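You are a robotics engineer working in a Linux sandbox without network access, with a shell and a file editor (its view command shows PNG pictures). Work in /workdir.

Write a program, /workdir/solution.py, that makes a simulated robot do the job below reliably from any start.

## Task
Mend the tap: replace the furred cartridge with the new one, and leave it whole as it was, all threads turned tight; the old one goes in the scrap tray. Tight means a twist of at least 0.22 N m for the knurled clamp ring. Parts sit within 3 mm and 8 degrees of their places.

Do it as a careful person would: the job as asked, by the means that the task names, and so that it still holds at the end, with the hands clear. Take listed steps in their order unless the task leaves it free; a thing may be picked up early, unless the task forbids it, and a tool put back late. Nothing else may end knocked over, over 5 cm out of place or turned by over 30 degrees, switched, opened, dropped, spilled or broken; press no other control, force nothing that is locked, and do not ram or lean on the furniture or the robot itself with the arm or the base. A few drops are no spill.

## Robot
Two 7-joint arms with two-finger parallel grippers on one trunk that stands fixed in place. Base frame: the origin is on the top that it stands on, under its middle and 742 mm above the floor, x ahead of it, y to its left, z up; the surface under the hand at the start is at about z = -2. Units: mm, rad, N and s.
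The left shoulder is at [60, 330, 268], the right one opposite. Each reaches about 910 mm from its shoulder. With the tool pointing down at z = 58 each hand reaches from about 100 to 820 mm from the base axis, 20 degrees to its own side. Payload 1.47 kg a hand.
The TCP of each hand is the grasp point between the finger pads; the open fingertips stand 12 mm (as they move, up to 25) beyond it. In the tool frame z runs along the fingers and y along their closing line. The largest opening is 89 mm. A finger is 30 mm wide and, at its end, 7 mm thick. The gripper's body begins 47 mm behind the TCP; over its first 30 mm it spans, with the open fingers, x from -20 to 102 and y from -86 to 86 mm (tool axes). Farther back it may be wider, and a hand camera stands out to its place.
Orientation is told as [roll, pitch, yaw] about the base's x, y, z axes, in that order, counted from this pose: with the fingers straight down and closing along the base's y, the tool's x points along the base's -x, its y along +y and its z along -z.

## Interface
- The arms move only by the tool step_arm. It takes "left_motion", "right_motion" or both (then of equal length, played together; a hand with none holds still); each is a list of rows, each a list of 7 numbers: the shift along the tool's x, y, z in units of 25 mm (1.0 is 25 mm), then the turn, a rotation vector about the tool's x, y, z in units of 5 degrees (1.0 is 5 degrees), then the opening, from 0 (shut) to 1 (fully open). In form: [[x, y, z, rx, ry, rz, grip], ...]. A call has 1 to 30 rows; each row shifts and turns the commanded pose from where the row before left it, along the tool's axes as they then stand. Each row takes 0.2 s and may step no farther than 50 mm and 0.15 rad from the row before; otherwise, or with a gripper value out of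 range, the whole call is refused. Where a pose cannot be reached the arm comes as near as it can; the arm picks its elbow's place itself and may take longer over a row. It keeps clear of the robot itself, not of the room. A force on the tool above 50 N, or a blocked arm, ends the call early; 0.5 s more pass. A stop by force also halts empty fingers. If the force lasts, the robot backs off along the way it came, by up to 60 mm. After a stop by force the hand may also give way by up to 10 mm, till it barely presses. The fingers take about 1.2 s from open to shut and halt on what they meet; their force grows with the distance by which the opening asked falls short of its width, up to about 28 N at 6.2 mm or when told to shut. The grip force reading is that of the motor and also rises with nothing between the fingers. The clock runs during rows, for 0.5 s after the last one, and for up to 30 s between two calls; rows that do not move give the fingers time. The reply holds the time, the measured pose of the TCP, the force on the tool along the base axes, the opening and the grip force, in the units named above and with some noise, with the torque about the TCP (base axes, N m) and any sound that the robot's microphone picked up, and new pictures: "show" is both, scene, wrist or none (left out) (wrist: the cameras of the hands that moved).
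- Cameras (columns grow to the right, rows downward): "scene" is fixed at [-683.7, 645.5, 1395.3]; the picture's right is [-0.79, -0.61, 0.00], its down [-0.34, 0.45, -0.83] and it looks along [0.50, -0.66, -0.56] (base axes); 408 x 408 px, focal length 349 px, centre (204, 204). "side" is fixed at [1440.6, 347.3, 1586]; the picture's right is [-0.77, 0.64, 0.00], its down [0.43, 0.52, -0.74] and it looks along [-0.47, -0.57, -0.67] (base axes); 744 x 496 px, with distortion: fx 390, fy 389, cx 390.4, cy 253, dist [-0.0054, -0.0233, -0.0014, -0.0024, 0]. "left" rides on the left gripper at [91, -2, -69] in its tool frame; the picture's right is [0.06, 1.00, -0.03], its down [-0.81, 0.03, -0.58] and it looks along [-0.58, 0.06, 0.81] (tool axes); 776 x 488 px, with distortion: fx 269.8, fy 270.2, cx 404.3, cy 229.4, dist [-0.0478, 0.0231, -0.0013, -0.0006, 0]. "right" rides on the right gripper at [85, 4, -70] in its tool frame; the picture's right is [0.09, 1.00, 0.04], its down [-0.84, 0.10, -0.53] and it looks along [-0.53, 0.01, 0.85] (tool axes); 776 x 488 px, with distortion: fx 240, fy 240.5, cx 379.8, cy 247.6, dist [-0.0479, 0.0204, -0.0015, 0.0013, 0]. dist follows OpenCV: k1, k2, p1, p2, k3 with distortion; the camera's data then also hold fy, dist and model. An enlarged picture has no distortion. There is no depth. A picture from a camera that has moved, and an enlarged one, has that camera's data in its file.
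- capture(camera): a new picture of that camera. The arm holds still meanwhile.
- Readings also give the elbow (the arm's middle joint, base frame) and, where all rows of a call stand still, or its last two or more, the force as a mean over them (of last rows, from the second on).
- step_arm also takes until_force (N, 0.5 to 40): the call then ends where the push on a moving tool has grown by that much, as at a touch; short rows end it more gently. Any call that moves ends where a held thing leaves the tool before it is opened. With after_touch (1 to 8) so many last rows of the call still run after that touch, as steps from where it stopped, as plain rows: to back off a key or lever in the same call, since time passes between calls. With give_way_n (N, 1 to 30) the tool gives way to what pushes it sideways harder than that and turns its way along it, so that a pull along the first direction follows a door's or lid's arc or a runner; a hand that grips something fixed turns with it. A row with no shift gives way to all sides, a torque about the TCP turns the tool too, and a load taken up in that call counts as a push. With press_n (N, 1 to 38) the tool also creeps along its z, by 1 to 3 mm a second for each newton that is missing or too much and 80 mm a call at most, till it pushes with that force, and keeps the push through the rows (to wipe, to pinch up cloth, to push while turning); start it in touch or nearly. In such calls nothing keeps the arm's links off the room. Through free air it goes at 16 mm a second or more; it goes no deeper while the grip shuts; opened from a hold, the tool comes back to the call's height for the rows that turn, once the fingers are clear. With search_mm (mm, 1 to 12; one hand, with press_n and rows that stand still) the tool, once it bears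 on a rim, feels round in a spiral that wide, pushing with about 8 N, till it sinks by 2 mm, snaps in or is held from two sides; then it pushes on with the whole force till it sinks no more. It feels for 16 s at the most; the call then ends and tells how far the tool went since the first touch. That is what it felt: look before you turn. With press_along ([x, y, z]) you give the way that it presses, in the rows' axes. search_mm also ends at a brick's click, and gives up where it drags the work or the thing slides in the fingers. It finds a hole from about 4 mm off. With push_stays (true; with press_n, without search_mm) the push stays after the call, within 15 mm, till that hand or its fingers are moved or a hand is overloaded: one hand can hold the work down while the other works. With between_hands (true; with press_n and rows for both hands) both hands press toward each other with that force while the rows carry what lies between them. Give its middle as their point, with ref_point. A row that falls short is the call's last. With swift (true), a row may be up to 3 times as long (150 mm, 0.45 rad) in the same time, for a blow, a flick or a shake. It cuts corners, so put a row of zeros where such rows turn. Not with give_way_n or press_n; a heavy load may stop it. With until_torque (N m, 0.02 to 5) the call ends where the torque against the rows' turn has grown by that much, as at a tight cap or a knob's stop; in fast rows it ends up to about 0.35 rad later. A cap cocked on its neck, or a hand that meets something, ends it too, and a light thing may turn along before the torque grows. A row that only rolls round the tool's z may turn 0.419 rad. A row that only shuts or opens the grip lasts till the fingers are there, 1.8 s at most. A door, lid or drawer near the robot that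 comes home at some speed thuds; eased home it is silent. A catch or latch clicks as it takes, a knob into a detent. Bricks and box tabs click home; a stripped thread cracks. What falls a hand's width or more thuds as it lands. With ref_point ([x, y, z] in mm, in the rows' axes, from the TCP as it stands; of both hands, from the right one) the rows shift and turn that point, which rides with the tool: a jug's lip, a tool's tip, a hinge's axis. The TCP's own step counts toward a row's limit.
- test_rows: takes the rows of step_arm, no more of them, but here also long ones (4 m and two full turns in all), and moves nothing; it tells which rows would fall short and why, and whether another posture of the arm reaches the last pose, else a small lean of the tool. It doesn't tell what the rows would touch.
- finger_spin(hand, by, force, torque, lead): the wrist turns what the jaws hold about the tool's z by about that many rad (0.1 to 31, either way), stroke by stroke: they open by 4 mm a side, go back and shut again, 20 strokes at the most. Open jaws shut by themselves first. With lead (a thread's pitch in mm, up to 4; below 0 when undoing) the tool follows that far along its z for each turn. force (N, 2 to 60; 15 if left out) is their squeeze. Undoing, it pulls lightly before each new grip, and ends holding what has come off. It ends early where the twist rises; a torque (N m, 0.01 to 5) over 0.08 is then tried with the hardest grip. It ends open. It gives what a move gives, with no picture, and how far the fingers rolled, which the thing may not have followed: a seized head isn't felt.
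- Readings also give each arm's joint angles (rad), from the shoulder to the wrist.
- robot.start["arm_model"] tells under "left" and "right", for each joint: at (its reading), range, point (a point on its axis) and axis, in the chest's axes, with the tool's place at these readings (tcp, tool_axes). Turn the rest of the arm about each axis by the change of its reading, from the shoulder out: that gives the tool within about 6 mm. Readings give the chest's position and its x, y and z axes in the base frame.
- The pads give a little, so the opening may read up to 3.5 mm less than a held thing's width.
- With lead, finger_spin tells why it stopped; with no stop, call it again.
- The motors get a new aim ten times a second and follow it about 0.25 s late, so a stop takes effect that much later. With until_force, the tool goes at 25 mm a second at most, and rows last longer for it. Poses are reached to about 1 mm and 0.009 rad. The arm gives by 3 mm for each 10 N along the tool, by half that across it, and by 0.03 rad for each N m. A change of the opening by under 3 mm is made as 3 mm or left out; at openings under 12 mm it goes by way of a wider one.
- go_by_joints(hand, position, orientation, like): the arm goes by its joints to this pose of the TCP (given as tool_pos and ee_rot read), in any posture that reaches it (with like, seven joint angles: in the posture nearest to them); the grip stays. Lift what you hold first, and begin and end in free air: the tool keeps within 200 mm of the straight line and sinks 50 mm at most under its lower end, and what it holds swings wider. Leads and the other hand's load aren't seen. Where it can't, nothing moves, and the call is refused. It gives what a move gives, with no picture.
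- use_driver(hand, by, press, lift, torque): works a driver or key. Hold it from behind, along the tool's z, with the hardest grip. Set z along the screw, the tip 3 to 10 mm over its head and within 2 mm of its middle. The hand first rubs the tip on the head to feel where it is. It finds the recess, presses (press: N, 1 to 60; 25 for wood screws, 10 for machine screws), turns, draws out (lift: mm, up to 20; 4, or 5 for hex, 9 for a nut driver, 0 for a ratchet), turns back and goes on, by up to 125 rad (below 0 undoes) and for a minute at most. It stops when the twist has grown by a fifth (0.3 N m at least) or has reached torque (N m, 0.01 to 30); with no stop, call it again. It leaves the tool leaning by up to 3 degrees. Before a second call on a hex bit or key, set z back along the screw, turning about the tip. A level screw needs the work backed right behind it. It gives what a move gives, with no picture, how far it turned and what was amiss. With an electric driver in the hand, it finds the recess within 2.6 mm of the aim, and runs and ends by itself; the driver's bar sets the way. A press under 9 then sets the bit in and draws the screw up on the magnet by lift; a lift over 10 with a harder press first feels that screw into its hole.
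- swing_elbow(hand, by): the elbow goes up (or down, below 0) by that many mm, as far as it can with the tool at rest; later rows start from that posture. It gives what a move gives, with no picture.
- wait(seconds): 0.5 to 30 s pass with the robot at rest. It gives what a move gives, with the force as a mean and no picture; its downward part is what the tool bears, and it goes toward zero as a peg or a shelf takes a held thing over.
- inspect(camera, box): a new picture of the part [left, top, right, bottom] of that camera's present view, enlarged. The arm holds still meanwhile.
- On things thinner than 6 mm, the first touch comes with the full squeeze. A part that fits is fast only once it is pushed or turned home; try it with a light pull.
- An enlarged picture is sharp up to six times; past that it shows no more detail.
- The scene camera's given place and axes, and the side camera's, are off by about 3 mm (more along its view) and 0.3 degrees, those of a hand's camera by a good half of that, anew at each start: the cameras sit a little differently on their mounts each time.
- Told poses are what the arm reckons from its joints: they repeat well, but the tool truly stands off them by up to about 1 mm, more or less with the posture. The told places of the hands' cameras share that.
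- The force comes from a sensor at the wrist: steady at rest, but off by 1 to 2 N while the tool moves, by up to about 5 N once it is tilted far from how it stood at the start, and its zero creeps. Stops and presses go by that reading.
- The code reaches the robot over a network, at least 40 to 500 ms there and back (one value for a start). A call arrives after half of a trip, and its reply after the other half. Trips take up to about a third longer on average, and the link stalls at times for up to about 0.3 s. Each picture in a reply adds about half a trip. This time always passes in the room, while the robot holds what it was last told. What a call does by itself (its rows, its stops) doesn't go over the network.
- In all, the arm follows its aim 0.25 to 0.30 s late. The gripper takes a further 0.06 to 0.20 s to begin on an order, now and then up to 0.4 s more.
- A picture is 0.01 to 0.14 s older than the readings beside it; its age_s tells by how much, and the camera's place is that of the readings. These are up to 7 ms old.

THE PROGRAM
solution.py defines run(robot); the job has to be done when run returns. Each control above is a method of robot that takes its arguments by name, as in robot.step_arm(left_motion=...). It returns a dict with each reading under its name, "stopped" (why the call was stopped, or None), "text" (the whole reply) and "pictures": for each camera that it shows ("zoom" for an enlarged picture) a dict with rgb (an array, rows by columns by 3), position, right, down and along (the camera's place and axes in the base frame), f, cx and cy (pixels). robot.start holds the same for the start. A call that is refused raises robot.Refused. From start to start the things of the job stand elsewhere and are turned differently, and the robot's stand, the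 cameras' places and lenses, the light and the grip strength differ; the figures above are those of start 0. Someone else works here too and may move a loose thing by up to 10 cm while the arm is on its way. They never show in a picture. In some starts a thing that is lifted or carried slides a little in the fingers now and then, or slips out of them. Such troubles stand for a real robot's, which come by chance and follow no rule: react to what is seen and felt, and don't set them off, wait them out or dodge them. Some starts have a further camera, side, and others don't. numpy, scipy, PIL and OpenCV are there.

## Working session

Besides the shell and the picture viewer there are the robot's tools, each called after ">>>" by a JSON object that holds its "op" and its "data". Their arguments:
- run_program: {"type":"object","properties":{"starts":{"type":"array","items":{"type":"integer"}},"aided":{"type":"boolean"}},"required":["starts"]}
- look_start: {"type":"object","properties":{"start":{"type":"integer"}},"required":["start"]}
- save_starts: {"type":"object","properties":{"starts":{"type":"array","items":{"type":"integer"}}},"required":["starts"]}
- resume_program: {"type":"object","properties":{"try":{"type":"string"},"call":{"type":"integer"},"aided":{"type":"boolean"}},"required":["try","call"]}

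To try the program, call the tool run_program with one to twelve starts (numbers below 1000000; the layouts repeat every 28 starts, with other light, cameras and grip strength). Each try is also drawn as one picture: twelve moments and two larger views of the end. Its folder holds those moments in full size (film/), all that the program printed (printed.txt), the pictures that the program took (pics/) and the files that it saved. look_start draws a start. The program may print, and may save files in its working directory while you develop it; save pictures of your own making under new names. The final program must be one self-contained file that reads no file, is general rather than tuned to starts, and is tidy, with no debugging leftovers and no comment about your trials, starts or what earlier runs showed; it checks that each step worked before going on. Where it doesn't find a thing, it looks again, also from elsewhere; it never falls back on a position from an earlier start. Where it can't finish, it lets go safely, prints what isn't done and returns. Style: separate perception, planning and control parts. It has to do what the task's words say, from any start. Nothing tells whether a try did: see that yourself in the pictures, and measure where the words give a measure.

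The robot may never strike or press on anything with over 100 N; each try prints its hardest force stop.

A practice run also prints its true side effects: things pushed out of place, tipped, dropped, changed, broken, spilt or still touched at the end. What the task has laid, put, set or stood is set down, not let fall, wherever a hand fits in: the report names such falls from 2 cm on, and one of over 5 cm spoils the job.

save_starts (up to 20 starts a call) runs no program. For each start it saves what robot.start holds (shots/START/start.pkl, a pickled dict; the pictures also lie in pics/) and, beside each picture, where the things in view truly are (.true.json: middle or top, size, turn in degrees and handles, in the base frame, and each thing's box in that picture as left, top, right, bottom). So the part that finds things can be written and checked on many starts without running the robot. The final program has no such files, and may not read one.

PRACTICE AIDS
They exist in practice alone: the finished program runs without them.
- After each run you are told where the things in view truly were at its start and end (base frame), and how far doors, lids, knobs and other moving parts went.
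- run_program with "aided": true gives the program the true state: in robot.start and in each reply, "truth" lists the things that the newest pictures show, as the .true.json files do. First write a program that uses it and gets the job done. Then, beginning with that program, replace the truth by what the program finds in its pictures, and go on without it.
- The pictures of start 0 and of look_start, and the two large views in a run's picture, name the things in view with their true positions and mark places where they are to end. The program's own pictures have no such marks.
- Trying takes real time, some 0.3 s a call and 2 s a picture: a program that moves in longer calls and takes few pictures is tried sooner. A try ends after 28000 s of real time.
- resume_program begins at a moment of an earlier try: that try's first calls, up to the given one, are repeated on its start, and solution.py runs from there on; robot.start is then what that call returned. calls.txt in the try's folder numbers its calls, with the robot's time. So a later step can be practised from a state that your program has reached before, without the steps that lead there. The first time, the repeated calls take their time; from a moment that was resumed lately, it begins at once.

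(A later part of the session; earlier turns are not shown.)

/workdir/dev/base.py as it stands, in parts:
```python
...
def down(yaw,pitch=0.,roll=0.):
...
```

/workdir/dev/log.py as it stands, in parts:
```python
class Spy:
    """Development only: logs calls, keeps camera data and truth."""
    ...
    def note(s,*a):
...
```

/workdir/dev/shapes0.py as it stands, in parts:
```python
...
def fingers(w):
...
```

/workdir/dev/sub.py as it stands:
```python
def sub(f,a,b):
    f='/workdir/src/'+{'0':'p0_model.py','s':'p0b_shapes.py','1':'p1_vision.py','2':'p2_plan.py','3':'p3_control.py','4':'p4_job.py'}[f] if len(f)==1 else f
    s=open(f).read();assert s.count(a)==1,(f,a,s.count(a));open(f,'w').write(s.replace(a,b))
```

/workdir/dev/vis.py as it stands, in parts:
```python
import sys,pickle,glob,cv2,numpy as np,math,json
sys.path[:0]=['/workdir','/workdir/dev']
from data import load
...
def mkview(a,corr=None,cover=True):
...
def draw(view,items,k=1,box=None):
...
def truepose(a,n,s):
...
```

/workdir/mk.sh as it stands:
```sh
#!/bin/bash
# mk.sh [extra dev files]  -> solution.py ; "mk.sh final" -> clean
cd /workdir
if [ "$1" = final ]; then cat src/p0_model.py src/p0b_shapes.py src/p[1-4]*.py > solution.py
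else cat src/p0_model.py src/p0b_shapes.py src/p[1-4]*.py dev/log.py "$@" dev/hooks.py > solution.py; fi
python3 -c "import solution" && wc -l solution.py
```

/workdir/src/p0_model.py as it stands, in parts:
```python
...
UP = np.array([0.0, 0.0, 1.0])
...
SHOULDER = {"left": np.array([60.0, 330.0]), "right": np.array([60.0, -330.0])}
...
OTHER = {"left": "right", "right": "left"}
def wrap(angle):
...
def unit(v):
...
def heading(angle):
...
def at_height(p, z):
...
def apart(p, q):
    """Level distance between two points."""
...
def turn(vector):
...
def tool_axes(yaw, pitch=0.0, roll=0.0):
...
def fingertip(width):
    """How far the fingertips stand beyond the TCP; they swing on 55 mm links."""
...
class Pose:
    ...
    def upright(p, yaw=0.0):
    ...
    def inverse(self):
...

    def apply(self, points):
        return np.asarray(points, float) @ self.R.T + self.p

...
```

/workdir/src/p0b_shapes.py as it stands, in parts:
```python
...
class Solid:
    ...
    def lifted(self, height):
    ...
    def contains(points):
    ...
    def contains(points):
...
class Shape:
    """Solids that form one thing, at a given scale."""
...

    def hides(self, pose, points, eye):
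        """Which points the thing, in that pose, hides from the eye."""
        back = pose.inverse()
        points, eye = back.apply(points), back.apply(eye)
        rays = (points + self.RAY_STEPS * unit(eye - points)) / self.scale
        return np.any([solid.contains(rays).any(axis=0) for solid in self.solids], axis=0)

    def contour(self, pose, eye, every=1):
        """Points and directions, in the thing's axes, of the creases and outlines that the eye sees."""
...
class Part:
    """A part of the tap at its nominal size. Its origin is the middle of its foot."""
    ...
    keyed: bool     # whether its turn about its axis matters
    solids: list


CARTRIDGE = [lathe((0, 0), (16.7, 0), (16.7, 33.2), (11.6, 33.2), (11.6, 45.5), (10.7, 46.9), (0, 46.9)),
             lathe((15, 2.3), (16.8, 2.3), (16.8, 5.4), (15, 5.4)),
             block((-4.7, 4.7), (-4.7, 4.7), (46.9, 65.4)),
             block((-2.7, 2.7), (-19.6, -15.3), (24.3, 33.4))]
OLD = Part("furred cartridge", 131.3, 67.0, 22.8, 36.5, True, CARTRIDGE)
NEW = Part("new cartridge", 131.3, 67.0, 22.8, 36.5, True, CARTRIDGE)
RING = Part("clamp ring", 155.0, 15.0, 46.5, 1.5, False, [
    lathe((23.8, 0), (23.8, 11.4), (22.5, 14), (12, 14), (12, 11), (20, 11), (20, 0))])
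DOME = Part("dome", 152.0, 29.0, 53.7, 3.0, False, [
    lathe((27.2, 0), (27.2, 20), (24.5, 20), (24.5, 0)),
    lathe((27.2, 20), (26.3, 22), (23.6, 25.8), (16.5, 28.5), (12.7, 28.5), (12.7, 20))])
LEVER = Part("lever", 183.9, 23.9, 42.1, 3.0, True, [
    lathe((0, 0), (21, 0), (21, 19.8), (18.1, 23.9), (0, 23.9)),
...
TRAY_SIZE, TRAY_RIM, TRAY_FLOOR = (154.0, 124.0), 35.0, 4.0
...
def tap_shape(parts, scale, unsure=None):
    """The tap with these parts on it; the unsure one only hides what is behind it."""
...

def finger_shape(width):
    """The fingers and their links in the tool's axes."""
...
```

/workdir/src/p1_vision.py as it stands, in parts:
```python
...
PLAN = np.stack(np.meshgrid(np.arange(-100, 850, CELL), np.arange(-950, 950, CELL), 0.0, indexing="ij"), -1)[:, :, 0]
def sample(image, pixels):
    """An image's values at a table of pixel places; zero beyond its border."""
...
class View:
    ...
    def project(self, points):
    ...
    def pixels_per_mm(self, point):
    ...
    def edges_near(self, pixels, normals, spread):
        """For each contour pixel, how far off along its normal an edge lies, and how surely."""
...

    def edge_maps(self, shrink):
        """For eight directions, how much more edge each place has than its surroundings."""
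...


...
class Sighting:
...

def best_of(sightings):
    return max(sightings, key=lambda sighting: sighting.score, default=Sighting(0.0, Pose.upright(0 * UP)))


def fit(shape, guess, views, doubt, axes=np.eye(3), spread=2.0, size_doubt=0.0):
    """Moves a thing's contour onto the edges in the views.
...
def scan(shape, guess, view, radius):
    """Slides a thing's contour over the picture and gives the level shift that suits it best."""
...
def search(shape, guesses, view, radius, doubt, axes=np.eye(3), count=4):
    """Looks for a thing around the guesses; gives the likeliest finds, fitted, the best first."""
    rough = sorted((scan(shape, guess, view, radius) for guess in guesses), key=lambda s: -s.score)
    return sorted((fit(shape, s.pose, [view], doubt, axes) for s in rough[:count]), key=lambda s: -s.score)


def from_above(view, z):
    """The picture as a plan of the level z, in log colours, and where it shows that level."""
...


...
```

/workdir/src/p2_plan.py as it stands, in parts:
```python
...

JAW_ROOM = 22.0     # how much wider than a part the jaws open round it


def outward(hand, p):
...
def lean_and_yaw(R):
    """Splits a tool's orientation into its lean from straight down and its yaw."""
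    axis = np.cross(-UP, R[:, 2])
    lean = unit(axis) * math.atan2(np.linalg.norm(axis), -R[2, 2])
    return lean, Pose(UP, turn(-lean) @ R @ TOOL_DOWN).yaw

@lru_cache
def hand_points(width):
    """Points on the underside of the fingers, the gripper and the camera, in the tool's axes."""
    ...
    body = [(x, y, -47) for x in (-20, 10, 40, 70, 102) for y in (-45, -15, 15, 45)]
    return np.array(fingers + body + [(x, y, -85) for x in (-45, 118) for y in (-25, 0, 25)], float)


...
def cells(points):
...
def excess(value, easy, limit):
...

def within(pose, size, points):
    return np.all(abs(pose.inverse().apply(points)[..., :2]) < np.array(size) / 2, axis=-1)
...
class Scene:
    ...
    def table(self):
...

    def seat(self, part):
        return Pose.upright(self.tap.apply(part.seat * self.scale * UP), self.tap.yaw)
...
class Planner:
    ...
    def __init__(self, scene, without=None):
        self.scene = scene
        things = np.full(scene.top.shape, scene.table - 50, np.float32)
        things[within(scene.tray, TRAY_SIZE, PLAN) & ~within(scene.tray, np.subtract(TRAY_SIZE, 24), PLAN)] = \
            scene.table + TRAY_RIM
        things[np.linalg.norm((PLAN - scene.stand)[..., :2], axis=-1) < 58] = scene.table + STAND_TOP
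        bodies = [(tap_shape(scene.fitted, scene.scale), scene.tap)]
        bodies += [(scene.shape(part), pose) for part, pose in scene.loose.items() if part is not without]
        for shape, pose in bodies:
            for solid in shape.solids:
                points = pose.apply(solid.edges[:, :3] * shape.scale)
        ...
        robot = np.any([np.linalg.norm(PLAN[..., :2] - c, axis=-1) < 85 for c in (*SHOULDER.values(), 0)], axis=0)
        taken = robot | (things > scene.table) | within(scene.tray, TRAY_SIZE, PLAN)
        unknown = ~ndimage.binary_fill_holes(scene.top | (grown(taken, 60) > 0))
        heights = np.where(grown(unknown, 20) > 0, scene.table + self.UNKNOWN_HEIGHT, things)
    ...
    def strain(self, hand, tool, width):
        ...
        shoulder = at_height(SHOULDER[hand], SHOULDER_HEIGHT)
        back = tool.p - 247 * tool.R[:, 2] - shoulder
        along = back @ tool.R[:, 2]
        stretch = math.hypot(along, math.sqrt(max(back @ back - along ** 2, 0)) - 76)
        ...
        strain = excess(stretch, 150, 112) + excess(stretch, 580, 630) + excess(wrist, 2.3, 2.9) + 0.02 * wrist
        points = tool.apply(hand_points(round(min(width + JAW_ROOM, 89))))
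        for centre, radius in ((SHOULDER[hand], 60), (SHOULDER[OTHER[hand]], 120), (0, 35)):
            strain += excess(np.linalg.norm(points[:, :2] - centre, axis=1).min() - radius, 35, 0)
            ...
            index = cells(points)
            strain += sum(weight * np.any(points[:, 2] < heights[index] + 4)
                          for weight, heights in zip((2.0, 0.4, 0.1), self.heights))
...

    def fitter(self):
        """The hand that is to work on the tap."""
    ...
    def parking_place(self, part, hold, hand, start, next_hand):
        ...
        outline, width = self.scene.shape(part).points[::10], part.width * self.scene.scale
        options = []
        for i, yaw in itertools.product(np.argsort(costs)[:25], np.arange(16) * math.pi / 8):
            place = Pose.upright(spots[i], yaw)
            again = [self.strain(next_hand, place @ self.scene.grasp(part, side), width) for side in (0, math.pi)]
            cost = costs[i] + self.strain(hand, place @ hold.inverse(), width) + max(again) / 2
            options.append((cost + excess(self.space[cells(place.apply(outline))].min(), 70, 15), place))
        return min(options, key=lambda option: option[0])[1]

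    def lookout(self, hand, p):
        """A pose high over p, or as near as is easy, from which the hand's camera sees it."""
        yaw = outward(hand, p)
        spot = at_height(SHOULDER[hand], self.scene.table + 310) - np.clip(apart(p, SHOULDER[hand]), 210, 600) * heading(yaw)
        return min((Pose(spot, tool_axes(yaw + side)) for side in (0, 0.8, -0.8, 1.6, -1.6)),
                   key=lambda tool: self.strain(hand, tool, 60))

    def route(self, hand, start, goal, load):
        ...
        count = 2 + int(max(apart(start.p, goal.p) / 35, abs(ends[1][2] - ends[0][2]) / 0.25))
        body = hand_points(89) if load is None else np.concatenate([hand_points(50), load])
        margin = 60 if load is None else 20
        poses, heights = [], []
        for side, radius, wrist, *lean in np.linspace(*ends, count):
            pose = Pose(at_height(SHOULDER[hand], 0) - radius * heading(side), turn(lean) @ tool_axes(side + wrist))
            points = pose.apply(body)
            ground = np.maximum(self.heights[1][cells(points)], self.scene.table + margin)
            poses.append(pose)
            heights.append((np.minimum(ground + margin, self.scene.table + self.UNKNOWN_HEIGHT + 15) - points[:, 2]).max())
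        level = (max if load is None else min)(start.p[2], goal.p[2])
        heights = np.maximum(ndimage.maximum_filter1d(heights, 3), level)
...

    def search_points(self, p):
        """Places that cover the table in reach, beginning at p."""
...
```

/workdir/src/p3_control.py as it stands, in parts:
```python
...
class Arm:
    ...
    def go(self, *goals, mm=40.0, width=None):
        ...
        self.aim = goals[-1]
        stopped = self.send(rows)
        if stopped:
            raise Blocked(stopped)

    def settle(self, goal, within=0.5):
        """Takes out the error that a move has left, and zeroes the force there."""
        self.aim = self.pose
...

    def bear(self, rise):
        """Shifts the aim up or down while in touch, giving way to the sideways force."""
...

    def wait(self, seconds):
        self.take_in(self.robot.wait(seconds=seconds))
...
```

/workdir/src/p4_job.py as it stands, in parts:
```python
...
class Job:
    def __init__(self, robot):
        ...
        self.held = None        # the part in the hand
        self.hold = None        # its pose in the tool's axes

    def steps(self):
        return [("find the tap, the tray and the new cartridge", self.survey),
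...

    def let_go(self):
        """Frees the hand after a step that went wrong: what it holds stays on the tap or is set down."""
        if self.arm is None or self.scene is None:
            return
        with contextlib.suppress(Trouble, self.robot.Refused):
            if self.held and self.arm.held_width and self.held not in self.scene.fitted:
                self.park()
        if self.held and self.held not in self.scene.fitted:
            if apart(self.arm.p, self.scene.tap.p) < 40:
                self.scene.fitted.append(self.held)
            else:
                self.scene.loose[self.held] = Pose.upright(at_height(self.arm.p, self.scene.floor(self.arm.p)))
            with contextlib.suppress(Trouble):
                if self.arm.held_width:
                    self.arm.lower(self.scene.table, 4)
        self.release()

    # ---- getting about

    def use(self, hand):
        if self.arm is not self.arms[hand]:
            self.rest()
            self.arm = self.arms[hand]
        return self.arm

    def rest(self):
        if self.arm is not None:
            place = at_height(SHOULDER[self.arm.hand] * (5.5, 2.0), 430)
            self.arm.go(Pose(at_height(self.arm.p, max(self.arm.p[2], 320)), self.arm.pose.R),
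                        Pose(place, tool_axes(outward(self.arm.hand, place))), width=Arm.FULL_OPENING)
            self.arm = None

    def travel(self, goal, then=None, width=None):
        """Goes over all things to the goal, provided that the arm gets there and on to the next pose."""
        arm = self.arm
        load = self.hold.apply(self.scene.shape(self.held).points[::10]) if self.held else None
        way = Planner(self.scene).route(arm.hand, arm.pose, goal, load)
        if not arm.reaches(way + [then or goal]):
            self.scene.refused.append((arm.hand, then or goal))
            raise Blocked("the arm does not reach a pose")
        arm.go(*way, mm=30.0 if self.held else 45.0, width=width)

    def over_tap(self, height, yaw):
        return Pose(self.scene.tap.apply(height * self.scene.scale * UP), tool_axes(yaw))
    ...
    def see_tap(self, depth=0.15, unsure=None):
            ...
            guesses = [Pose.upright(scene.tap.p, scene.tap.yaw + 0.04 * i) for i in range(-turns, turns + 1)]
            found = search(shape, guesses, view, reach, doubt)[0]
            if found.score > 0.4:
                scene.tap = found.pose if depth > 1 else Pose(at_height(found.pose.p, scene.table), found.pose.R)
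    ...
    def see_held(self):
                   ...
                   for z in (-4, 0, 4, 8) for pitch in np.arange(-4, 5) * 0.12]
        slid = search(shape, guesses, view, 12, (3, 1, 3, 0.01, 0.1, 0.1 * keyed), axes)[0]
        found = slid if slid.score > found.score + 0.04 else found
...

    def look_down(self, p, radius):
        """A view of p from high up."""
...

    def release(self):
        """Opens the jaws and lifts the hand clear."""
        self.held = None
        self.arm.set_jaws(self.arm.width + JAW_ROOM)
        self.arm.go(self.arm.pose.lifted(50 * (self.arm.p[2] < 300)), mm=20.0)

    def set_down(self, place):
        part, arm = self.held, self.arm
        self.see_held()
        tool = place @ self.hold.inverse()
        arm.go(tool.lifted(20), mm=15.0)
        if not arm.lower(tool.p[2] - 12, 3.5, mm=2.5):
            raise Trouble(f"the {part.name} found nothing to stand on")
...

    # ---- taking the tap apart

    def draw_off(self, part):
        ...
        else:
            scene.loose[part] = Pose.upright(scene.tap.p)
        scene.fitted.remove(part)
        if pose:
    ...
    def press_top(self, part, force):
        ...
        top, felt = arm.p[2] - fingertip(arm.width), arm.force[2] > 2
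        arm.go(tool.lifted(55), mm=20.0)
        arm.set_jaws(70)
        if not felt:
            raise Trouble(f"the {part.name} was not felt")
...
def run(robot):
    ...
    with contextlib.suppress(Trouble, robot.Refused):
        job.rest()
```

```bash
cd /workdir && cp -r src src_v1 && cat > /tmp/e.py <<'E'
import sys;sys.path.insert(0,'/workdir/dev')
from sub import sub
sub('0','''    def apply(self, points):''','''    def backed(self, distance):
        """A tool's pose drawn back along its fingers."""
        return Pose(self.p - distance * self.R[:, 2], self.R)

    def apply(self, points):''')
# shapes
sub('s','''    def hides(self, pose, points, eye):
        """Which points the thing, in that pose, hides from the eye."""
        back = pose.inverse()
        points, eye = back.apply(points), back.apply(eye)
        rays = (points + self.RAY_STEPS * unit(eye - points)) / self.scale
        return np.any([solid.contains(rays).any(axis=0) for solid in self.solids], axis=0)
''','''    def contains(self, points):
        return np.any([solid.contains(points / self.scale) for solid in self.solids], axis=0)

    def hides(self, pose, points, eye):
        """Which points the thing, in that pose, hides from the eye."""
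        back = pose.inverse()
        points, eye = back.apply(points), back.apply(eye)
        return self.contains(points + self.RAY_STEPS * unit(eye - points)).any(axis=0)
''')
sub('s','''    solids: list


CARTRIDGE''','''    pinches: list   # where else the jaws can take it: middle, closing direction and width
    solids: list    # its round body comes first


def all_round(width, *heights):
    return [(z * UP, heading(i * math.pi / 8), width) for z in heights for i in range(8)]


CARTRIDGE''')
sub('s','''OLD = Part("furred cartridge", 131.3, 67.0, 22.8, 36.5, True, CARTRIDGE)
NEW = Part("new cartridge", 131.3, 67.0, 22.8, 36.5, True, CARTRIDGE)
RING = Part("clamp ring", 155.0, 15.0, 46.5, 1.5, False, [''','''OLD, NEW = (Part(name, 131.3, 67.0, 22.8, 36.5, True, all_round(22.8, 42.5) + all_round(33.0, 8, 24), CARTRIDGE)
            for name in ("furred cartridge", "new cartridge"))
RING = Part("clamp ring", 155.0, 15.0, 46.5, 1.5, False, all_round(46.5, 3, 7.5, 12), [''')
sub('s','''53.7, 3.0, False, [''','''53.7, 3.0, False, all_round(53.7, 12), [''')
sub('s','''LEVER = Part("lever", 183.9, 23.9, 42.1, 3.0, True, [''','''HANDLE = np.array([55.0, 0.0, 23.3])
LEVER = Part("lever", 183.9, 23.9, 42.1, 3.0, True,
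             all_round(42.1, 4, 12) + [(HANDLE, np.array([-0.14, 0, 0.99]), 6.0), (HANDLE, np.eye(3)[1], 16.0)], [''')
# vision
sub('1','''def from_above(view, z):''','''WAYS_UP = [turn(tilt * math.pi / 6 * heading(2 * math.pi * i / count))
           for tilt, count in enumerate((1, 8, 14, 20, 14, 8, 1)) for i in range(count)]


def crossing(eyes, points):
    """Where the lines from the eyes through the points come closest to each other."""
    weights = [1.001 * np.eye(3) - np.outer(ray, ray) for ray in unit(np.subtract(points, eyes))]
    return np.linalg.solve(sum(weights), sum(w @ p for w, p in zip(weights, points)))


def search_any_way_up(part, scale, spot, views, radius, count):
    """Looks for a part that rests near a spot: first for its round body, then for its turn about that."""
    body, whole = Shape(part.solids[:1], scale), Shape(part.solids, scale)
    middle, rough = body.points.mean(axis=0), []
    for R in WAYS_UP:
        guess = Pose(spot - at_height(R @ middle, (body.points @ R[2]).min()), R)
        scans = [scan(body, guess, view, radius) for view in views]
        p = crossing([view.camera.p for view in views], [s.pose.apply(middle) for s in scans])
        rough.append(Sighting(sum(s.score for s in scans), Pose(p - R @ middle, R)))
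    doubt = (5, 5, 5, 0.2, 0.2, 0.1 * part.keyed)
    found = ranked(fit(body, s.pose, views, doubt, s.pose.R, spread=3.0) for s in ranked(rough)[:count])
    if not part.keyed:
        return found[0]
    turns = [s.pose @ Pose.upright(0 * UP, i * math.pi / 45) for s in found[:count // 3] for i in range(90)]
    turns.sort(key=lambda pose: -sum(view.support(whole, pose) for view in views))
    return best_of(fit(whole, pose, views, doubt, pose.R) for pose in turns[:count])


def is_blue(view, pose):
    """Whether the body of a cartridge in that pose has the colour of the new one."""
    points = pose.apply(CARTRIDGE[0].edges[::5, :3] * 0.7 + 2 * UP)
    return np.percentile(sample(view.lab, view.project(points)[None])[..., 2], 30) < -14


def from_above(view, z):''')
sub('1','''def best_of(sightings):''','''def ranked(sightings):
    return sorted(sightings, key=lambda sighting: -sighting.score)


def best_of(sightings):''')
sub('1','''    """Looks for a thing around the guesses; gives the likeliest finds, fitted, the best first."""
    rough = sorted((scan(shape, guess, view, radius) for guess in guesses), key=lambda s: -s.score)
    return sorted((fit(shape, s.pose, [view], doubt, axes) for s in rough[:count]), key=lambda s: -s.score)
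''','''    """Looks for a thing around the guesses and fits the likeliest finds."""
    rough = ranked(scan(shape, guess, view, radius) for guess in guesses)
    return best_of(fit(shape, s.pose, [view], doubt, axes) for s in rough[:count])
''')
sub('1','''    def edge_maps(self, shrink):''','''    def support(self, shape, pose):
        """The share of a thing's contour that lies near edges."""
        _, pixels, normals = self.contour(shape, pose, every=2)
        if len(pixels) < 15:
            return 0.0
        return self.edges_near(pixels, normals, max(1.0, 1.5 * self.pixels_per_mm(pose.p)))[1].mean()

    def edge_maps(self, shrink):''')
# plan
sub('2','''    axis = np.cross(-UP, R[:, 2])
''','''    axis = np.cross(-UP, R[:, 2]) + (1e-7, 0, 0)
''')
sub('2','''    return np.array(fingers + body + [(x, y, -85) for x in (-45, 118) for y in (-25, 0, 25)], float)
''','''    return np.array(fingers + body + [(x, y, -90) for x in (-42, 118) for y in (-25, 0, 25)], float)


def arm_points(hand, tool, width):
    """Points on the underside of the hand and the wrist, in the room."""
    joint = tool.backed(247).p + 76 * turn(lean_and_yaw(tool.R)[0]) @ heading(outward(hand, tool.p))
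    return np.concatenate([tool.apply(hand_points(round(min(width, 89)))),
                           [centre + 55 * (heading(i) - UP) for centre in (joint, tool.backed(200).p) for i in range(6)]])


def from_below(part, tool):
    """Whether a grasp leaves the part's top free for the other hand."""
    return tool.R[2, 2] > 0.95 and (part is not LEVER or abs(tool.R[0, 1]) > 0.9)
''')
sub('2','''        things = np.full(scene.top.shape, scene.table - 50, np.float32)
        things[within(scene.tray, TRAY_SIZE, PLAN) & ~within(scene.tray, np.subtract(TRAY_SIZE, 24), PLAN)] = \\
            scene.table + TRAY_RIM
''','''        things = np.full(scene.top.shape, scene.table, np.float32)
        things[within(scene.tray, TRAY_SIZE, PLAN)] = scene.table + TRAY_RIM
        things[within(scene.tray, np.subtract(TRAY_SIZE, 24), PLAN)] = scene.table + TRAY_FLOOR
''')
sub('2','''        taken = robot | (things > scene.table) | within(scene.tray, TRAY_SIZE, PLAN)
''','''        taken = robot | (things > scene.table + 1)
''')
sub('2','''        points = tool.apply(hand_points(round(min(width + JAW_ROOM, 89))))
''','''        points = arm_points(hand, tool, width + JAW_ROOM)
''')
sub('2','''heights[index] + 4)''','''heights[index] + 1)''')
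sub('2','''        back = tool.p - 247 * tool.R[:, 2] - shoulder
''','''        back = tool.backed(247).p - shoulder
''')
sub('2','''    def fitter(self):''','''    def any_grasp(self, part, pose):
        """The easiest way to take a part that lies any way up, so that it can be stood on its foot."""
        scale, points, found = self.scene.scale, self.scene.shape(part).points[::3], []
        for (middle, closing, width), side, i in itertools.product(part.pinches, (1, -1), range(32)):
            along = turn(closing * i * math.pi / 16) @ unit(np.cross(closing, UP))
            R = np.transpose([np.cross(side * closing, along), side * closing, along])
            tool = Pose(middle * scale, R).backed(fingertip(width * scale) - 6)
            inside = tool.inverse().apply(points)
            if (pose @ tool).R[2, 2] > -0.45 or inside[:, 2].min() < -42 or any(
                    finger_shape(round(width * scale + room)).contains(inside).any() for room in (3, JAW_ROOM)):
                continue
            after = 0.5 if from_below(part, tool) else self.standing(part, tool.inverse())[0]
            found += [Grasp(self.strain(hand, pose @ tool, width * scale) + after + 2 / width, hand, tool, width * scale)
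                      for hand in SHOULDER]
        return min(found, key=lambda grasp: grasp.strain)

    def standing(self, part, hold):
        """How a held part is best set down: the strain, and its pose over the floor.

        Where the hand can't lean far enough, the part is set on its edge and tips onto its foot.
        Where that won't do either, it is laid down as it hangs.
        """
        lean, options = lean_and_yaw(hold.R.T)[0], []
        points = np.concatenate([self.scene.shape(part).points, hold.inverse().apply(hand_points(round(part.width)))])
        for share in np.linspace(0, 1, 16):
            pose = Pose(0 * UP, turn(-share * lean))
            rise, left = -(points @ pose.R[2]).min(), (1 - share) * np.linalg.norm(lean)
            risk = excess(pose.tilt, 0, math.atan2(part.width, part.top)) + excess(rise, 0, 20)
            options.append((min(risk, 1.5) + excess(left, 0.5, 1.3) + 0.01 * left, pose.lifted(rise)))
        return cheapest(options)

    def meeting(self, part, hold, hand):
        """The pose in which one hand holds a part out to the other, and that other hand's grasp."""
        width, options = part.width * self.scene.scale, []
        facing = turn((math.copysign(math.pi / 2, SHOULDER[hand][1]), 0, 0))
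        closing = math.atan2(hold.R[1, 1], hold.R[1, 0])
        for i, yaw in itertools.product(range(16), (closing, closing + math.pi)):
            pose = Pose(at_height(MEETING, self.scene.table + 390), facing) @ Pose.upright(0 * UP, i * math.pi / 8)
            give, take = pose @ hold.inverse(), self.scene.grasp(part, yaw)
            strain = self.strain(hand, give, width) + self.strain(OTHER[hand], pose @ take, width)
            options.append((strain, give, Grasp(strain, OTHER[hand], take, width)))
        return cheapest(options)[1:]

    def fitter(self):''')
sub('2','''JAW_ROOM = 22.0     # how much wider than a part the jaws open round it
''','''JAW_ROOM = 22.0         # how much wider than a part the jaws open round it
MEETING = (370.0, 0.0)  # where the hands pass a part on
''')
sub('2','''def within(pose, size, points):''','''def cheapest(options):
    return min(options, key=lambda option: option[0])


def within(pose, size, points):''')
sub('2','''        options = []
        for i, yaw in itertools.product(np.argsort(costs)[:25], np.arange(16) * math.pi / 8):
            place = Pose.upright(spots[i], yaw)
            again = [self.strain(next_hand, place @ self.scene.grasp(part, side), width) for side in (0, math.pi)]
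            cost = costs[i] + self.strain(hand, place @ hold.inverse(), width) + max(again) / 2
            options.append((cost + excess(self.space[cells(place.apply(outline))].min(), 70, 15), place))
        return min(options, key=lambda option: option[0])[1]
''','''        stance, options = self.standing(part, hold)[1], []
        for i, yaw in itertools.product(np.argsort(costs)[:90:2], np.arange(16) * math.pi / 8):
            foot = Pose.upright(spots[i], yaw)
            place = foot @ stance
            again = [self.strain(next_hand, foot @ self.scene.grasp(part, side), width) for side in (0, math.pi)]
            cost = costs[i] + self.strain(hand, (place @ hold.inverse()).lifted(8), width) + max(again) / 2
            options.append((cost + excess(self.space[cells(place.apply(outline))].min(), 70, 15), place))
        return cheapest(options)[1]
''')
sub('2','''    def lookout(self, hand, p):
        """A pose high over p, or as near as is easy, from which the hand's camera sees it."""
        yaw = outward(hand, p)
        spot = at_height(SHOULDER[hand], self.scene.table + 310) - np.clip(apart(p, SHOULDER[hand]), 210, 600) * heading(yaw)
        return min((Pose(spot, tool_axes(yaw + side)) for side in (0, 0.8, -0.8, 1.6, -1.6)),
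                   key=lambda tool: self.strain(hand, tool, 60))
''','''    def lookout(self, hand, p, eyes=()):
        """A pose high over p, or as near as is easy, from which the camera sees it otherwise than those eyes."""
        scene, yaw = self.scene, outward(hand, p)
        spot = at_height(SHOULDER[hand], scene.table + 310) - np.clip(apart(p, SHOULDER[hand]), 210, 600) * heading(yaw)
        tap, around = tap_shape(scene.fitted, scene.scale), [p + 20 * heading(i) for i in range(6)]

        def cost(tool):
            eye = tool.apply((88, 0, -70))
            return (self.strain(hand, tool, 60) + tap.hides(scene.tap, around, eye).mean()
                    + sum(excess(apart(eye, other), 150, 50) for other in eyes))

        return min((Pose(spot, tool_axes(yaw + 0.4 * i)) for i in range(-6, 7)), key=cost)
''')
sub('2','''        body = hand_points(89) if load is None else np.concatenate([hand_points(50), load])
        margin = 60 if load is None else 20
''','''        margin, width = (20, 50) if len(load) else (60, 89)
''')
sub('2','''            points = pose.apply(body)
''','''            points = np.concatenate([arm_points(hand, pose, width), pose.apply(load)])
''')
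sub('2','''(max if load is None else min)''','''(min if len(load) else max)''')
sub('2','''    def search_points(self, p):''','''    def resting_spots(self, p):
        """Spots round p, 80 apart, on the table, on the tap's plate and on the tap's top."""
        scene, steps = self.scene, np.arange(-200, 201, 80)
        spots = [at_height(q, z) for q in (p + (x, y, 0) for x in steps for y in steps)
                 for z in {round(scene.floor(q + 50 * heading(i)) / 6) * 6 for i in range(6)}]
        return [q for q in spots + [scene.tap.lifted(175)] if apart(p, q) < 250]

    def search_points(self, p):''')
sub('s','''def finger_shape(width):''','''@lru_cache
def finger_shape(width):''')
# control
sub('3','''        stopped = self.send(rows)
        if stopped:
            raise Blocked(stopped)
''','''        stopped = self.send(rows)
        if stopped and "left the tool" in stopped:
            self.go(goals[-1], mm=mm)
        elif stopped:
            raise Blocked(stopped)
''')
sub('3','''    def bear(self, rise):''','''    def advance(self, goal, force):
        """Goes along the fingers to the goal or to a touch; gives the way that is left."""
        way = goal.R[:, 2]
        self.nudge((goal.p - self.p) @ way * way, mm=5.0, until_force=force)
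        return (goal.p - self.p) @ way

    def bear(self, rise):''')
sub('3','''    def wait(self, seconds):''','''    def release(self):
        """Opens the jaws and draws the hand back."""
        self.set_jaws(self.width + JAW_ROOM)
        self.go(self.pose.backed(50 * (self.p[2] < 420)), mm=20.0)

    def rest(self):
        """Goes out of the other arm's way."""
        place = at_height(SHOULDER[self.hand] * (5.5, 2.0), 430)
        self.go(Pose(at_height(self.p, max(self.p[2], 320)), self.pose.R),
                Pose(place, tool_axes(outward(self.hand, place))), width=self.FULL_OPENING)

    def wait(self, seconds):''')
# job
s=open('/workdir/src/p4_job.py').read()
def cut(a,b,new):
    global s
    i=s.index(a);j=s.index(b,i);s=s[:i]+new+s[j:]
cut('    def let_go(self):','    def over_tap(','''    def let_go(self):
        """Frees the hand after a step that went wrong: what it holds stays on the tap or is set down."""
        if self.arm is None or self.scene is None:
            return
        with contextlib.suppress(Trouble, self.robot.Refused):
            if self.held and self.arm.held_width and self.held not in self.scene.fitted:
                self.park()
        if self.held and self.held not in self.scene.fitted:
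            if apart(self.arm.p, self.scene.tap.p) < 40:
                self.scene.fitted.append(self.held)
            else:
                self.lose(self.held)
            with contextlib.suppress(Trouble):
                if self.arm.held_width:
                    self.arm.lower(self.scene.table, 4)
        self.release()

    def lose(self, part):
        """Notes that a part lies somewhere under the hand, any way up."""
        self.scene.loose[part] = Pose.upright(at_height(self.arm.p, self.scene.table))
        self.astray.add(part)

    # ---- getting about

    def use(self, hand):
        if self.arm not in (None, self.arms[hand]):
            self.arm.rest()
        self.arm = self.arms[hand]
        return self.arm

    def travel(self, goal, then=None, width=None):
        """Goes over all things to the goal, provided that the arm gets there and on to the next pose."""
        arm = self.arm
        load = self.hold.apply(self.scene.shape(self.held).points[::10]) if self.held else np.empty((0, 3))
        way = Planner(self.scene).route(arm.hand, arm.pose, goal, load)
        if not arm.reaches(way + [then or goal]):
            self.scene.refused.append((arm.hand, then or goal))
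            raise Blocked("the arm does not reach a pose")
        arm.go(*way, mm=30.0 if self.held else 45.0, width=width)

''')
s=s.replace('''        self.hold = None        # its pose in the tool's axes
''','''        self.hold = None        # its pose in the tool's axes
        self.astray = set()     # the parts that fell and have not been seen since
''')
s=s.replace('doubt)[0]\n','doubt)\n').replace('keyed), axes)[0]','keyed), axes)')
cut('    def look_down(','    # ---- taking the tap apart','''    def look_down(self, p, radius, others=()):
        """A view of p from high up, and from another side than the other views."""
        if not 130 < apart(p, SHOULDER[self.arm.hand]) < 630 or apart(p, SHOULDER[OTHER[self.arm.hand]]) < 190:
            self.use(min(SHOULDER, key=lambda hand: apart(p, SHOULDER[hand])))
        tool = Planner(self.scene).lookout(self.arm.hand, p, [view.camera.p for view in others])
        self.travel(tool, width=Arm.FULL_OPENING)
        return self.look(p, radius)

    def see_loose(self, part):
        """Looks for a part where it was last, turned any way about the upright."""
        shape, pose = self.scene.shape(part), self.scene.loose[part]
        view = self.look_down(pose.apply(shape.points.mean(axis=0)), 90)
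        turns = np.arange(72) * math.pi / 36 if part.keyed else [0]
        guesses = [Pose(pose.p, turn(yaw * UP) @ pose.R) for yaw in turns]
        found = search(shape, guesses, view, 20, (4, 4, 2, 0.02, 0.02, 0.1 * part.keyed), count=12)
        return found.pose if found.score > SEEN else None

    def see_fallen(self, part, spot):
        """Looks from two sides for a part that lies near a spot, any way up."""
        views = []
        for _ in range(2):
            views.append(self.look_down(spot + 15 * UP, 115 if part is LEVER else 75, views))
            views[-1].cover += self.scene.bodies(part)
        found = search_any_way_up(part, self.scene.scale, spot, views, 30, 12)
        mistaken = part in (OLD, NEW) and any(is_blue(view, found.pose) for view in views) != (part is NEW)
        return found.pose if found.score > SEEN and not mistaken else None

    def hunt(self, part):
        """Searches the table for a part, outward from where it was last."""
        scene, planner, checked = self.scene, Planner(self.scene, part), []
        for centre in planner.search_points(scene.loose[part].p):
            view = self.look_down(at_height(centre, scene.table), 220)
            view.cover += scene.bodies(part)
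            hints = [search_any_way_up(part, scene.scale, spot, [view], 45, 3) for spot in planner.resting_spots(centre)]
            for hint in ranked(hints)[:3]:
                body = hint.pose.apply(Shape(part.solids[:1], scene.scale).points)
                spot = at_height(body.mean(axis=0), body[:, 2].min())
                if hint.score > 0.4 and all(np.linalg.norm(spot - other) > 15 for other in checked):
                    checked.append(spot)
                    if pose := self.see_fallen(part, spot):
                        return pose
        raise Trouble(f"the {part.name} was not found")

    def find(self, part):
        self.scene.loose[part] = part not in self.astray and self.see_loose(part) or self.hunt(part)
        self.astray.discard(part)
        return self.scene.loose[part]

    # ---- taking and setting down

    def close_on(self, part, pose, grasp):
        """From just before a part, goes on round it and grips it."""
        arm, tool = self.arm, pose @ grasp.tool
        arm.settle(tool.backed((tool.p - arm.p) @ tool.R[:, 2]))
        if arm.advance(tool, 7) > 4:
            raise Trouble(f"the fingers met something over the {part.name}")
        taken = arm.pose.inverse() @ pose
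        if not arm.grip(grasp.width):
            raise Trouble(f"the jaws did not get the {part.name}")
        self.held, self.hold = part, Pose(taken.p - (0, taken.apply(grasp.tool.p)[1], 0), grasp.tool.R.T)
        arm.bear(0)

    def pick(self, part, grasp):
        """Takes up a loose part."""
        scene, arm = self.scene, self.use(grasp.hand)
        pose, shape = scene.loose[part], scene.shape(part)
        self.travel((pose @ grasp.tool).backed(55), pose @ grasp.tool, grasp.width + JAW_ROOM)
        for shift in (10, 2):
            arm.wait(0.5)
            view = self.look(pose.apply(part.top / 2 * UP), 55)
            view.cover += scene.bodies(part)
            found = search(shape, [pose], view, 10, (4, 4, 3, 0.005, 0.005, 0.03 * part.keyed), pose.R)
            if found.score < 0.4 or apart(found.pose.p, pose.p) > shift:
                raise Trouble(f"the {part.name} has moved")
            pose = found.pose if found.pose.tilt > 0.06 else Pose.upright(found.pose.p, found.pose.yaw)
        self.close_on(part, pose, grasp)
        del scene.loose[part]
        arm.nudge(20 * UP, mm=6.0)

    def hand_over(self):
        """Passes a part that is held from below to the other hand, which takes it from its top."""
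        part, giver = self.held, self.arm
        give, grasp = Planner(self.scene).meeting(part, self.hold, giver.hand)
        self.travel(Pose(at_height(giver.p, 300), giver.pose.R))
        self.travel(give)
        self.see_held()
        pose, hold = giver.pose @ self.hold, self.hold
        self.arm, self.held, idle = self.arms[grasp.hand], None, giver
        try:
            self.travel((pose @ grasp.tool).backed(70), pose @ grasp.tool, grasp.width + JAW_ROOM)
            self.close_on(part, pose, grasp)
        except Trouble:
            self.arm, self.held, self.hold, idle = giver, part, hold, self.arm
            raise
        finally:
            idle.release()
            idle.rest()

    def fetch(self, part, hands, places, pitches):
        """Takes a loose part so that one of the hands can bring it to one of the places.

        If it lies badly for that, it is first stood on a free place of the table.
        """
        for bearable in (1.2, 1.2, 1.8, 2.5, 2.5):
            pose = self.find(part)
            planner = Planner(self.scene, part)
            grasp = planner.grasps(part, pose, hands, places, pitches)[0]
            if grasp.strain < bearable and pose.tilt < 0.5:
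                return self.pick(part, grasp)
            grasp = planner.any_grasp(part, pose)
            self.pick(part, grasp)
            if from_below(part, grasp.tool):
                self.hand_over()
            self.park(min(hands, key=lambda hand: planner.grasps(part, places[0], [hand])[0].strain))
        raise Trouble(f"the {part.name} could not be stood up")

    def release(self):
        self.held = None
        self.arm.release()

    def set_down(self, place):
        part, arm = self.held, self.arm
        self.see_held()
        tool = place @ self.hold.inverse()
        arm.go(tool.lifted(20), mm=15.0)
        if not arm.lower(tool.p[2] - 20, 3.5, mm=2.5):
            raise Trouble(f"the {part.name} found nothing to stand on")
        if arm.p[2] > tool.p[2] + 10:
            raise Trouble(f"something is in the way under the {part.name}")
        self.scene.loose[part] = Pose.upright(at_height(place.p, self.scene.floor(place.p)), place.yaw)
        if place.tilt > 0.1:
            self.astray.add(part)
        self.release()

    def park(self, next_hand=None):
        """Stands the held part on a free place of the table."""
        arm = self.arm
        place = Planner(self.scene).parking_place(self.held, self.hold, arm.hand, arm.p, next_hand or self.fitter)
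        self.travel((place @ self.hold.inverse()).lifted(35), place @ self.hold.inverse())
        self.set_down(place)

''')
s=s.replace('''            scene.loose[part] = Pose.upright(scene.tap.p)
''','''            self.lose(part)
''')
s=s.replace('''        arm.go(tool.lifted(55), mm=20.0)
        arm.set_jaws(70)
''','''        arm.go(tool.lifted(8), tool.lifted(55), mm=20.0)
''')
s=s.replace('''        job.rest()''','''        if job.arm:
            job.arm.rest()''')
open('/workdir/src/p4_job.py','w').write(s)
sub('2','''    def seat(self, part):''','''    def bodies(self, without):
        """The shapes and poses of the tap and the loose parts but one."""
        return [(tap_shape(self.fitted, self.scale), self.tap),
                *((self.shape(part), pose) for part, pose in self.loose.items() if part is not without)]

    def seat(self, part):''')
sub('2','''        bodies = [(tap_shape(scene.fitted, scene.scale), scene.tap)]
        bodies += [(scene.shape(part), pose) for part, pose in scene.loose.items() if part is not without]
        for shape, pose in bodies:
''','''        for shape, pose in scene.bodies(without):
''')
E
python3 /tmp/e.py && cat > dev/hooks.py <<'E'

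_run=run
def run(robot):
    import time,traceback,pickle,builtins
    t0=time.time();spy=Spy(robot);G=globals();J=G['JOB']=[None]
    NM={LEVER:'tap lever',DOME:'tap dome',RING:'knurled clamp ring',OLD:'furred cartridge',NEW:'new cartridge',None:'mixer tap'}
    def say(*a): builtins.print(f'[{spy.n}]',*[str(x).replace('Trying again: ','').split('. Not done')[0] for x in a]);spy.note('PRINT',*a)
    G['print']=lambda *a,**k: builtins.print(*a,**k) if k else say(*a)
    def err(part,pose):
        t=spy.seen.get(NM[part]);s=J[0].scene.scale
        if pose is None: return 'None'+(f" true {t['centre']} tilt {t['tilt']}" if t else '')
        if not t: return f'at {pose.p.round(1).tolist()} yaw {math.degrees(pose.yaw):.1f} t {math.degrees(pose.tilt):.1f}'
        c={LEVER:(39.3,0,16.95),DOME:(0,0,14.5),RING:(0,0,7.5),None:(67.1,0,82.65)}.get(part,(0,-1.35,33.65))
        e=(pose.apply(np.array(c)*s)-t['centre']).round(1).tolist()
        return f"err {e} yaw {math.degrees(wrap(pose.yaw-math.radians(t['yaw'])))*(part is None or part.keyed):.1f} t {math.degrees(pose.tilt):.1f}/{t['tilt']}"
    last=[0]
    def spied(name):
        f=G[name]
        def g(*a,**k):
            r=f(*a,**k);last[0]=r.score
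            if name=='search_any_way_up' and len(a[3])==1 and r.score>0.36: spy.note('  hint %.2f'%r.score,err(a[0],r.pose))
            return r
        G[name]=g
    for n in('best_of','search_any_way_up'): spied(n)
    def hook(name):
        f=getattr(Job,name)
        def g(self,*a,**k):
            J[0]=self;part=next((x for x in a if isinstance(x,Part)),None);old=spy.tag;spy.tag=name+' '+((part or self.held).name if part or self.held else '')
            if not name.startswith('see_'): spy.note('>',spy.tag,*[f'{x.hand} {x.strain:.2f} w{x.width:.0f} pitch {math.degrees(math.pi-x.tool.tilt):.0f}' for x in a if isinstance(x,Grasp)])
            if name in('hunt','see_fallen'):
                sc=self.scene;pickle.dump(dict(part=part.name,pic=len(spy.meta),spot=a[1:],tap=(sc.tap.p,sc.tap.R),scale=sc.scale,tray=(sc.tray.p,sc.tray.R),stand=sc.stand,fitted=[p.name for p in sc.fitted],loose={p.name:(q.p,q.R) for p,q in sc.loose.items()}),open('states.pkl','ab'))
            try: r=f(self,*a,**k)
            except Trouble:
                spy.note('!',spy.tag,'%.2f'%last[0]);raise
            finally: tag=spy.tag+' %.2f'%last[0];spy.tag=old
            sc=self.scene
            if name in('see_tap','measure_tap','survey'): spy.note('<',tag,err(None,sc.tap),'s %.3f'%sc.scale)
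            if name=='measure_tap':
                c=self.arm.correction;spy.note('corr',c.p.round(2),(Rotation.from_matrix(c.R).as_rotvec()*1e3).round(1),self.fitter,'s %.3f'%sc.scale,'z %.1f'%sc.table)
                pickle.dump(dict(hand=self.fitter,p=c.p,R=c.R,s=sc.scale,z=sc.table,top=sc.top),open('cal.pkl','wb'))
            if name in('see_on_tap','see_loose','see_fallen'): spy.note('<',tag,err(part,r))
            if name=='hunt': say('found',part.name,'tilt %.0f z %.0f'%(math.degrees(r.tilt),r.p[2]-sc.table))
            if name=='see_held': spy.note('<',tag,err(self.held,self.arm.pose@self.hold),'hold',(self.hold.p-sc.grasp(self.held).inverse().p).round(1))
            if name=='close_on': spy.note('<',tag,err(part,a[1]))
            if name=='press_top': spy.note('<',tag,'gap %.1f'%(r-sc.seat(part).p[2]-part.top*sc.scale),self.arm.heard)
            if name=='screw_on': spy.note('<',tag,'twist %.2f'%self.arm.twist)
            if name=='enter': spy.note('<',tag,'over seat %.1f'%(self.arm.p[2]-r),self.arm.force.round(1))
            return r
        setattr(Job,name,g)
    for n in 'survey measure_tap see_tap see_on_tap see_held see_loose see_fallen see_tray hunt close_on pick fetch set_down park draw_off pull unscrew scrap in_tray enter push_on screw_on press_top let_go hand_over'.split():
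        if hasattr(Job,n): hook(n)
    try: (G.get('dev_run') or _run)(spy)
    except Exception: say(traceback.format_exc()[-700:])
    say('real',int(time.time()-t0),'cpu',int(time.process_time()))
E
cat > dev/t8.py <<'E'
from vis import *
import time
m=load('020_start3');cal=pickle.load(open('runs/020_start3/cal.pkl','rb'));corr=Pose(cal['p'],cal['R']);s=cal['s']
a=m[15];v=mkview(a,corr);tap=truepose(a,'tap',s)
sc=Scene(cal['top'],tap,s,Pose.upright((253,400,0),-1.57),np.array([255,243,0.]),[OLD,RING,DOME],{NEW:Pose.upright((254,242,6))},[])
pl=Planner(sc);v.cover+=sc.bodies(LEVER);t=time.time()
h=ranked(search_any_way_up(LEVER,s,q,[v],45,3) for q in pl.resting_spots(np.array([354,-87,0.])))
print(time.time()-t,len(h),[(round(x.score,2),x.pose.apply((39.3,0,17)).round(),round(math.degrees(x.pose.tilt))) for x in h[:6]])
t=time.time();g=pl.any_grasp(LEVER,h[0].pose);tool=h[0].pose@g.tool
print(time.time()-t,g.strain,g.hand,g.width,g.tool.p.round(),np.degrees(lean_and_yaw(tool.R)[0]).round())
st=pl.standing(LEVER,g.tool.inverse());print(st[0],st[1].p,math.degrees(st[1].tilt));t=time.time()
p=pl.parking_place(LEVER,g.tool.inverse(),g.hand,tool.p,'left');print(time.time()-t,p.p,np.degrees(lean_and_yaw((p@g.tool).R)[0]).round())
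cv2.imwrite('m.png',draw(v,[(sc.shape(LEVER),x.pose) for x in h[:3]]))
E
python3 dev/t8.py
```

```text
Traceback (most recent call last):
  File "/workdir/dev/t8.py", line 7, in <module>
    h=ranked(search_any_way_up(LEVER,s,q,[v],45,3) for q in pl.resting_spots(np.array([354,-87,0.])))
                                                            ~~~~~~~~~~~~~~~~^^^^^^^^^^^^^^^^^^^^^^^^
  File "/workdir/src/p2_plan.py", line 296, in resting_spots
    return [q for q in spots + [scene.tap.lifted(175)] if apart(p, q) < 250]
                                                          ~~~~~^^^^^^
  File "/workdir/src/p0_model.py", line 46, in apart
    return math.hypot(p[0] - q[0], p[1] - q[1])
                             ~^^^
TypeError: 'Pose' object is not subscriptable
```

```bash
cd /workdir && sed -i 's/\[scene.tap.lifted(175)\]/[scene.tap.p + 175 * UP]/' src/p2_plan.py && python3 dev/t8.py
```

```text
20.884095907211304 43 [(np.float64(0.77), array([159., -66.,  34.]), 127), (np.float64(0.74), array([634., -53.,   6.]), 63), (np.float64(0.64), array([257., 219., -14.]), 133), (np.float64(0.62), array([598.,  43., -14.]), 60), (np.float64(0.57), array([152.,   6.,  49.]), 114), (np.float64(0.57), array([256., -19.,  37.]), 93)]
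0.31685543060302734 1.5138872425421515 right 5.830685984445484 [69. 10. 25.] [-0. 44.  0.]
0.7904254627600342 [0.         0.         9.49078528] 27.77094183927514
0.3987007141113281 [383.         -89.           5.49078528] [-54. -11.   0.]
```

View /workdir/m.png

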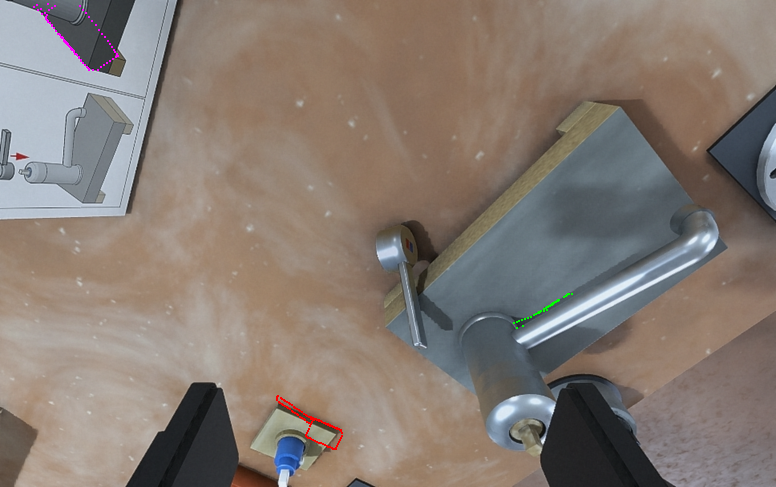

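```bash
cd /workdir && cat > dev/dropdata.py <<'E'

def dev_run(robot):
    import pickle
    rng=np.random.default_rng(int(abs(robot.start['left_tool_pos'][0]*10+robot.start['pictures']['left']['f']*1000)))
    job=Job(robot);job.attempt(job.survey);job.attempt(job.measure_tap);sc=job.scene
    for part in (LEVER,DOME,RING,OLD,NEW):
        try:
            if part is NEW: job.pick(NEW,Planner(sc,NEW).grasps(NEW,job.see_loose(NEW) or sc.loose[NEW],SHOULDER)[0]) if sc.loose.update({NEW:job.see_loose(NEW) or sc.loose[NEW]}) is None else 0
            else: job.draw_off(part)
            arm=job.arm;pl=Planner(sc)
            place=pl.parking_place(part,job.hold,arm.hand,arm.p,job.fitter)
            goal=(place@job.hold.inverse()).lifted(35) if part is not NEW else (sc.seat(NEW)@job.hold.inverse()).lifted(70)
            if part is NEW and arm.hand!=job.fitter: goal=(place@job.hold.inverse()).lifted(150)
            way=pl.route(arm.hand,arm.pose,goal,job.hold.apply(sc.shape(part).points[::10]))
            mode='flip' if part not in(OLD,NEW) and rng.random()<0.5 else 'real'
            if mode=='real':
                arm.aim=arm.pose;rows=arm.rows_through(way,30.0);k=int(rng.integers(0,max(1,len(rows)-5)))
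                rows=rows[:k]+[r[:6]+[0.9] for r in rows[k:k+6]]
                arm.held_width=None;arm.opening=0.9;arm.send(rows)
            else:
                job.travel(goal.lifted(150));o=outward(arm.hand,goal.p)
                arm.go(Pose(goal.p+130*UP,turn(rng.uniform(1.5,1.9)*heading(o-math.pi/2))@tool_axes(o)))
                arm.set_jaws(89)
            job.held=None;arm.wait(2)
        except Trouble as e:
            mode='trouble';print(part.name,e);job.let_go()
        arm=job.arm;sc.loose.pop(part,None)
        centre=at_height(arm.p,sc.table);robot.tag='wide';n=len(robot.meta);job.look_down(centre,220)
        nm={LEVER:'tap lever',DOME:'tap dome',RING:'knurled clamp ring',OLD:'furred cartridge',NEW:'new cartridge'}[part]
        t=robot.seen.get(nm)
        for cam in ('scene','side'):
            if not t and cam in robot.start['pictures']:
                robot.take(robot.r.capture(camera=cam));t=robot.seen.get(nm)
        if not t: print(part.name,mode,'unseen');continue
        spot=at_height(t['centre'],max(t['foot_top_z'][0],sc.table))
        print(part.name,mode,'tilt',t['tilt'],'z',round(spot[2]-sc.table),'d',round(apart(spot,centre)))
        views=[];robot.tag='close'
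        try:
            for _ in range(2): views.append(job.look_down(spot+15*UP,115 if part is LEVER else 75,views))
        except Trouble as e: print(e);continue
        pickle.dump(dict(part=part.name,pic=n,centre=centre,spot=spot,truth=t,tap=(sc.tap.p,sc.tap.R),scale=sc.scale,tray=(sc.tray.p,sc.tray.R),stand=sc.stand,fitted=[p.name for p in sc.fitted],loose={p.name:(q.p,q.R) for p,q in sc.loose.items()}),open('drops.pkl','ab'))
        if spot[2]>120: print('on tap');return
        sc.loose[part]=Pose.upright(spot-(39*heading(math.radians(t['yaw'])) if part is LEVER else 0),math.radians(t['yaw']))
E
./mk.sh dev/dropdata.py
```

```text
1790 solution.py
```

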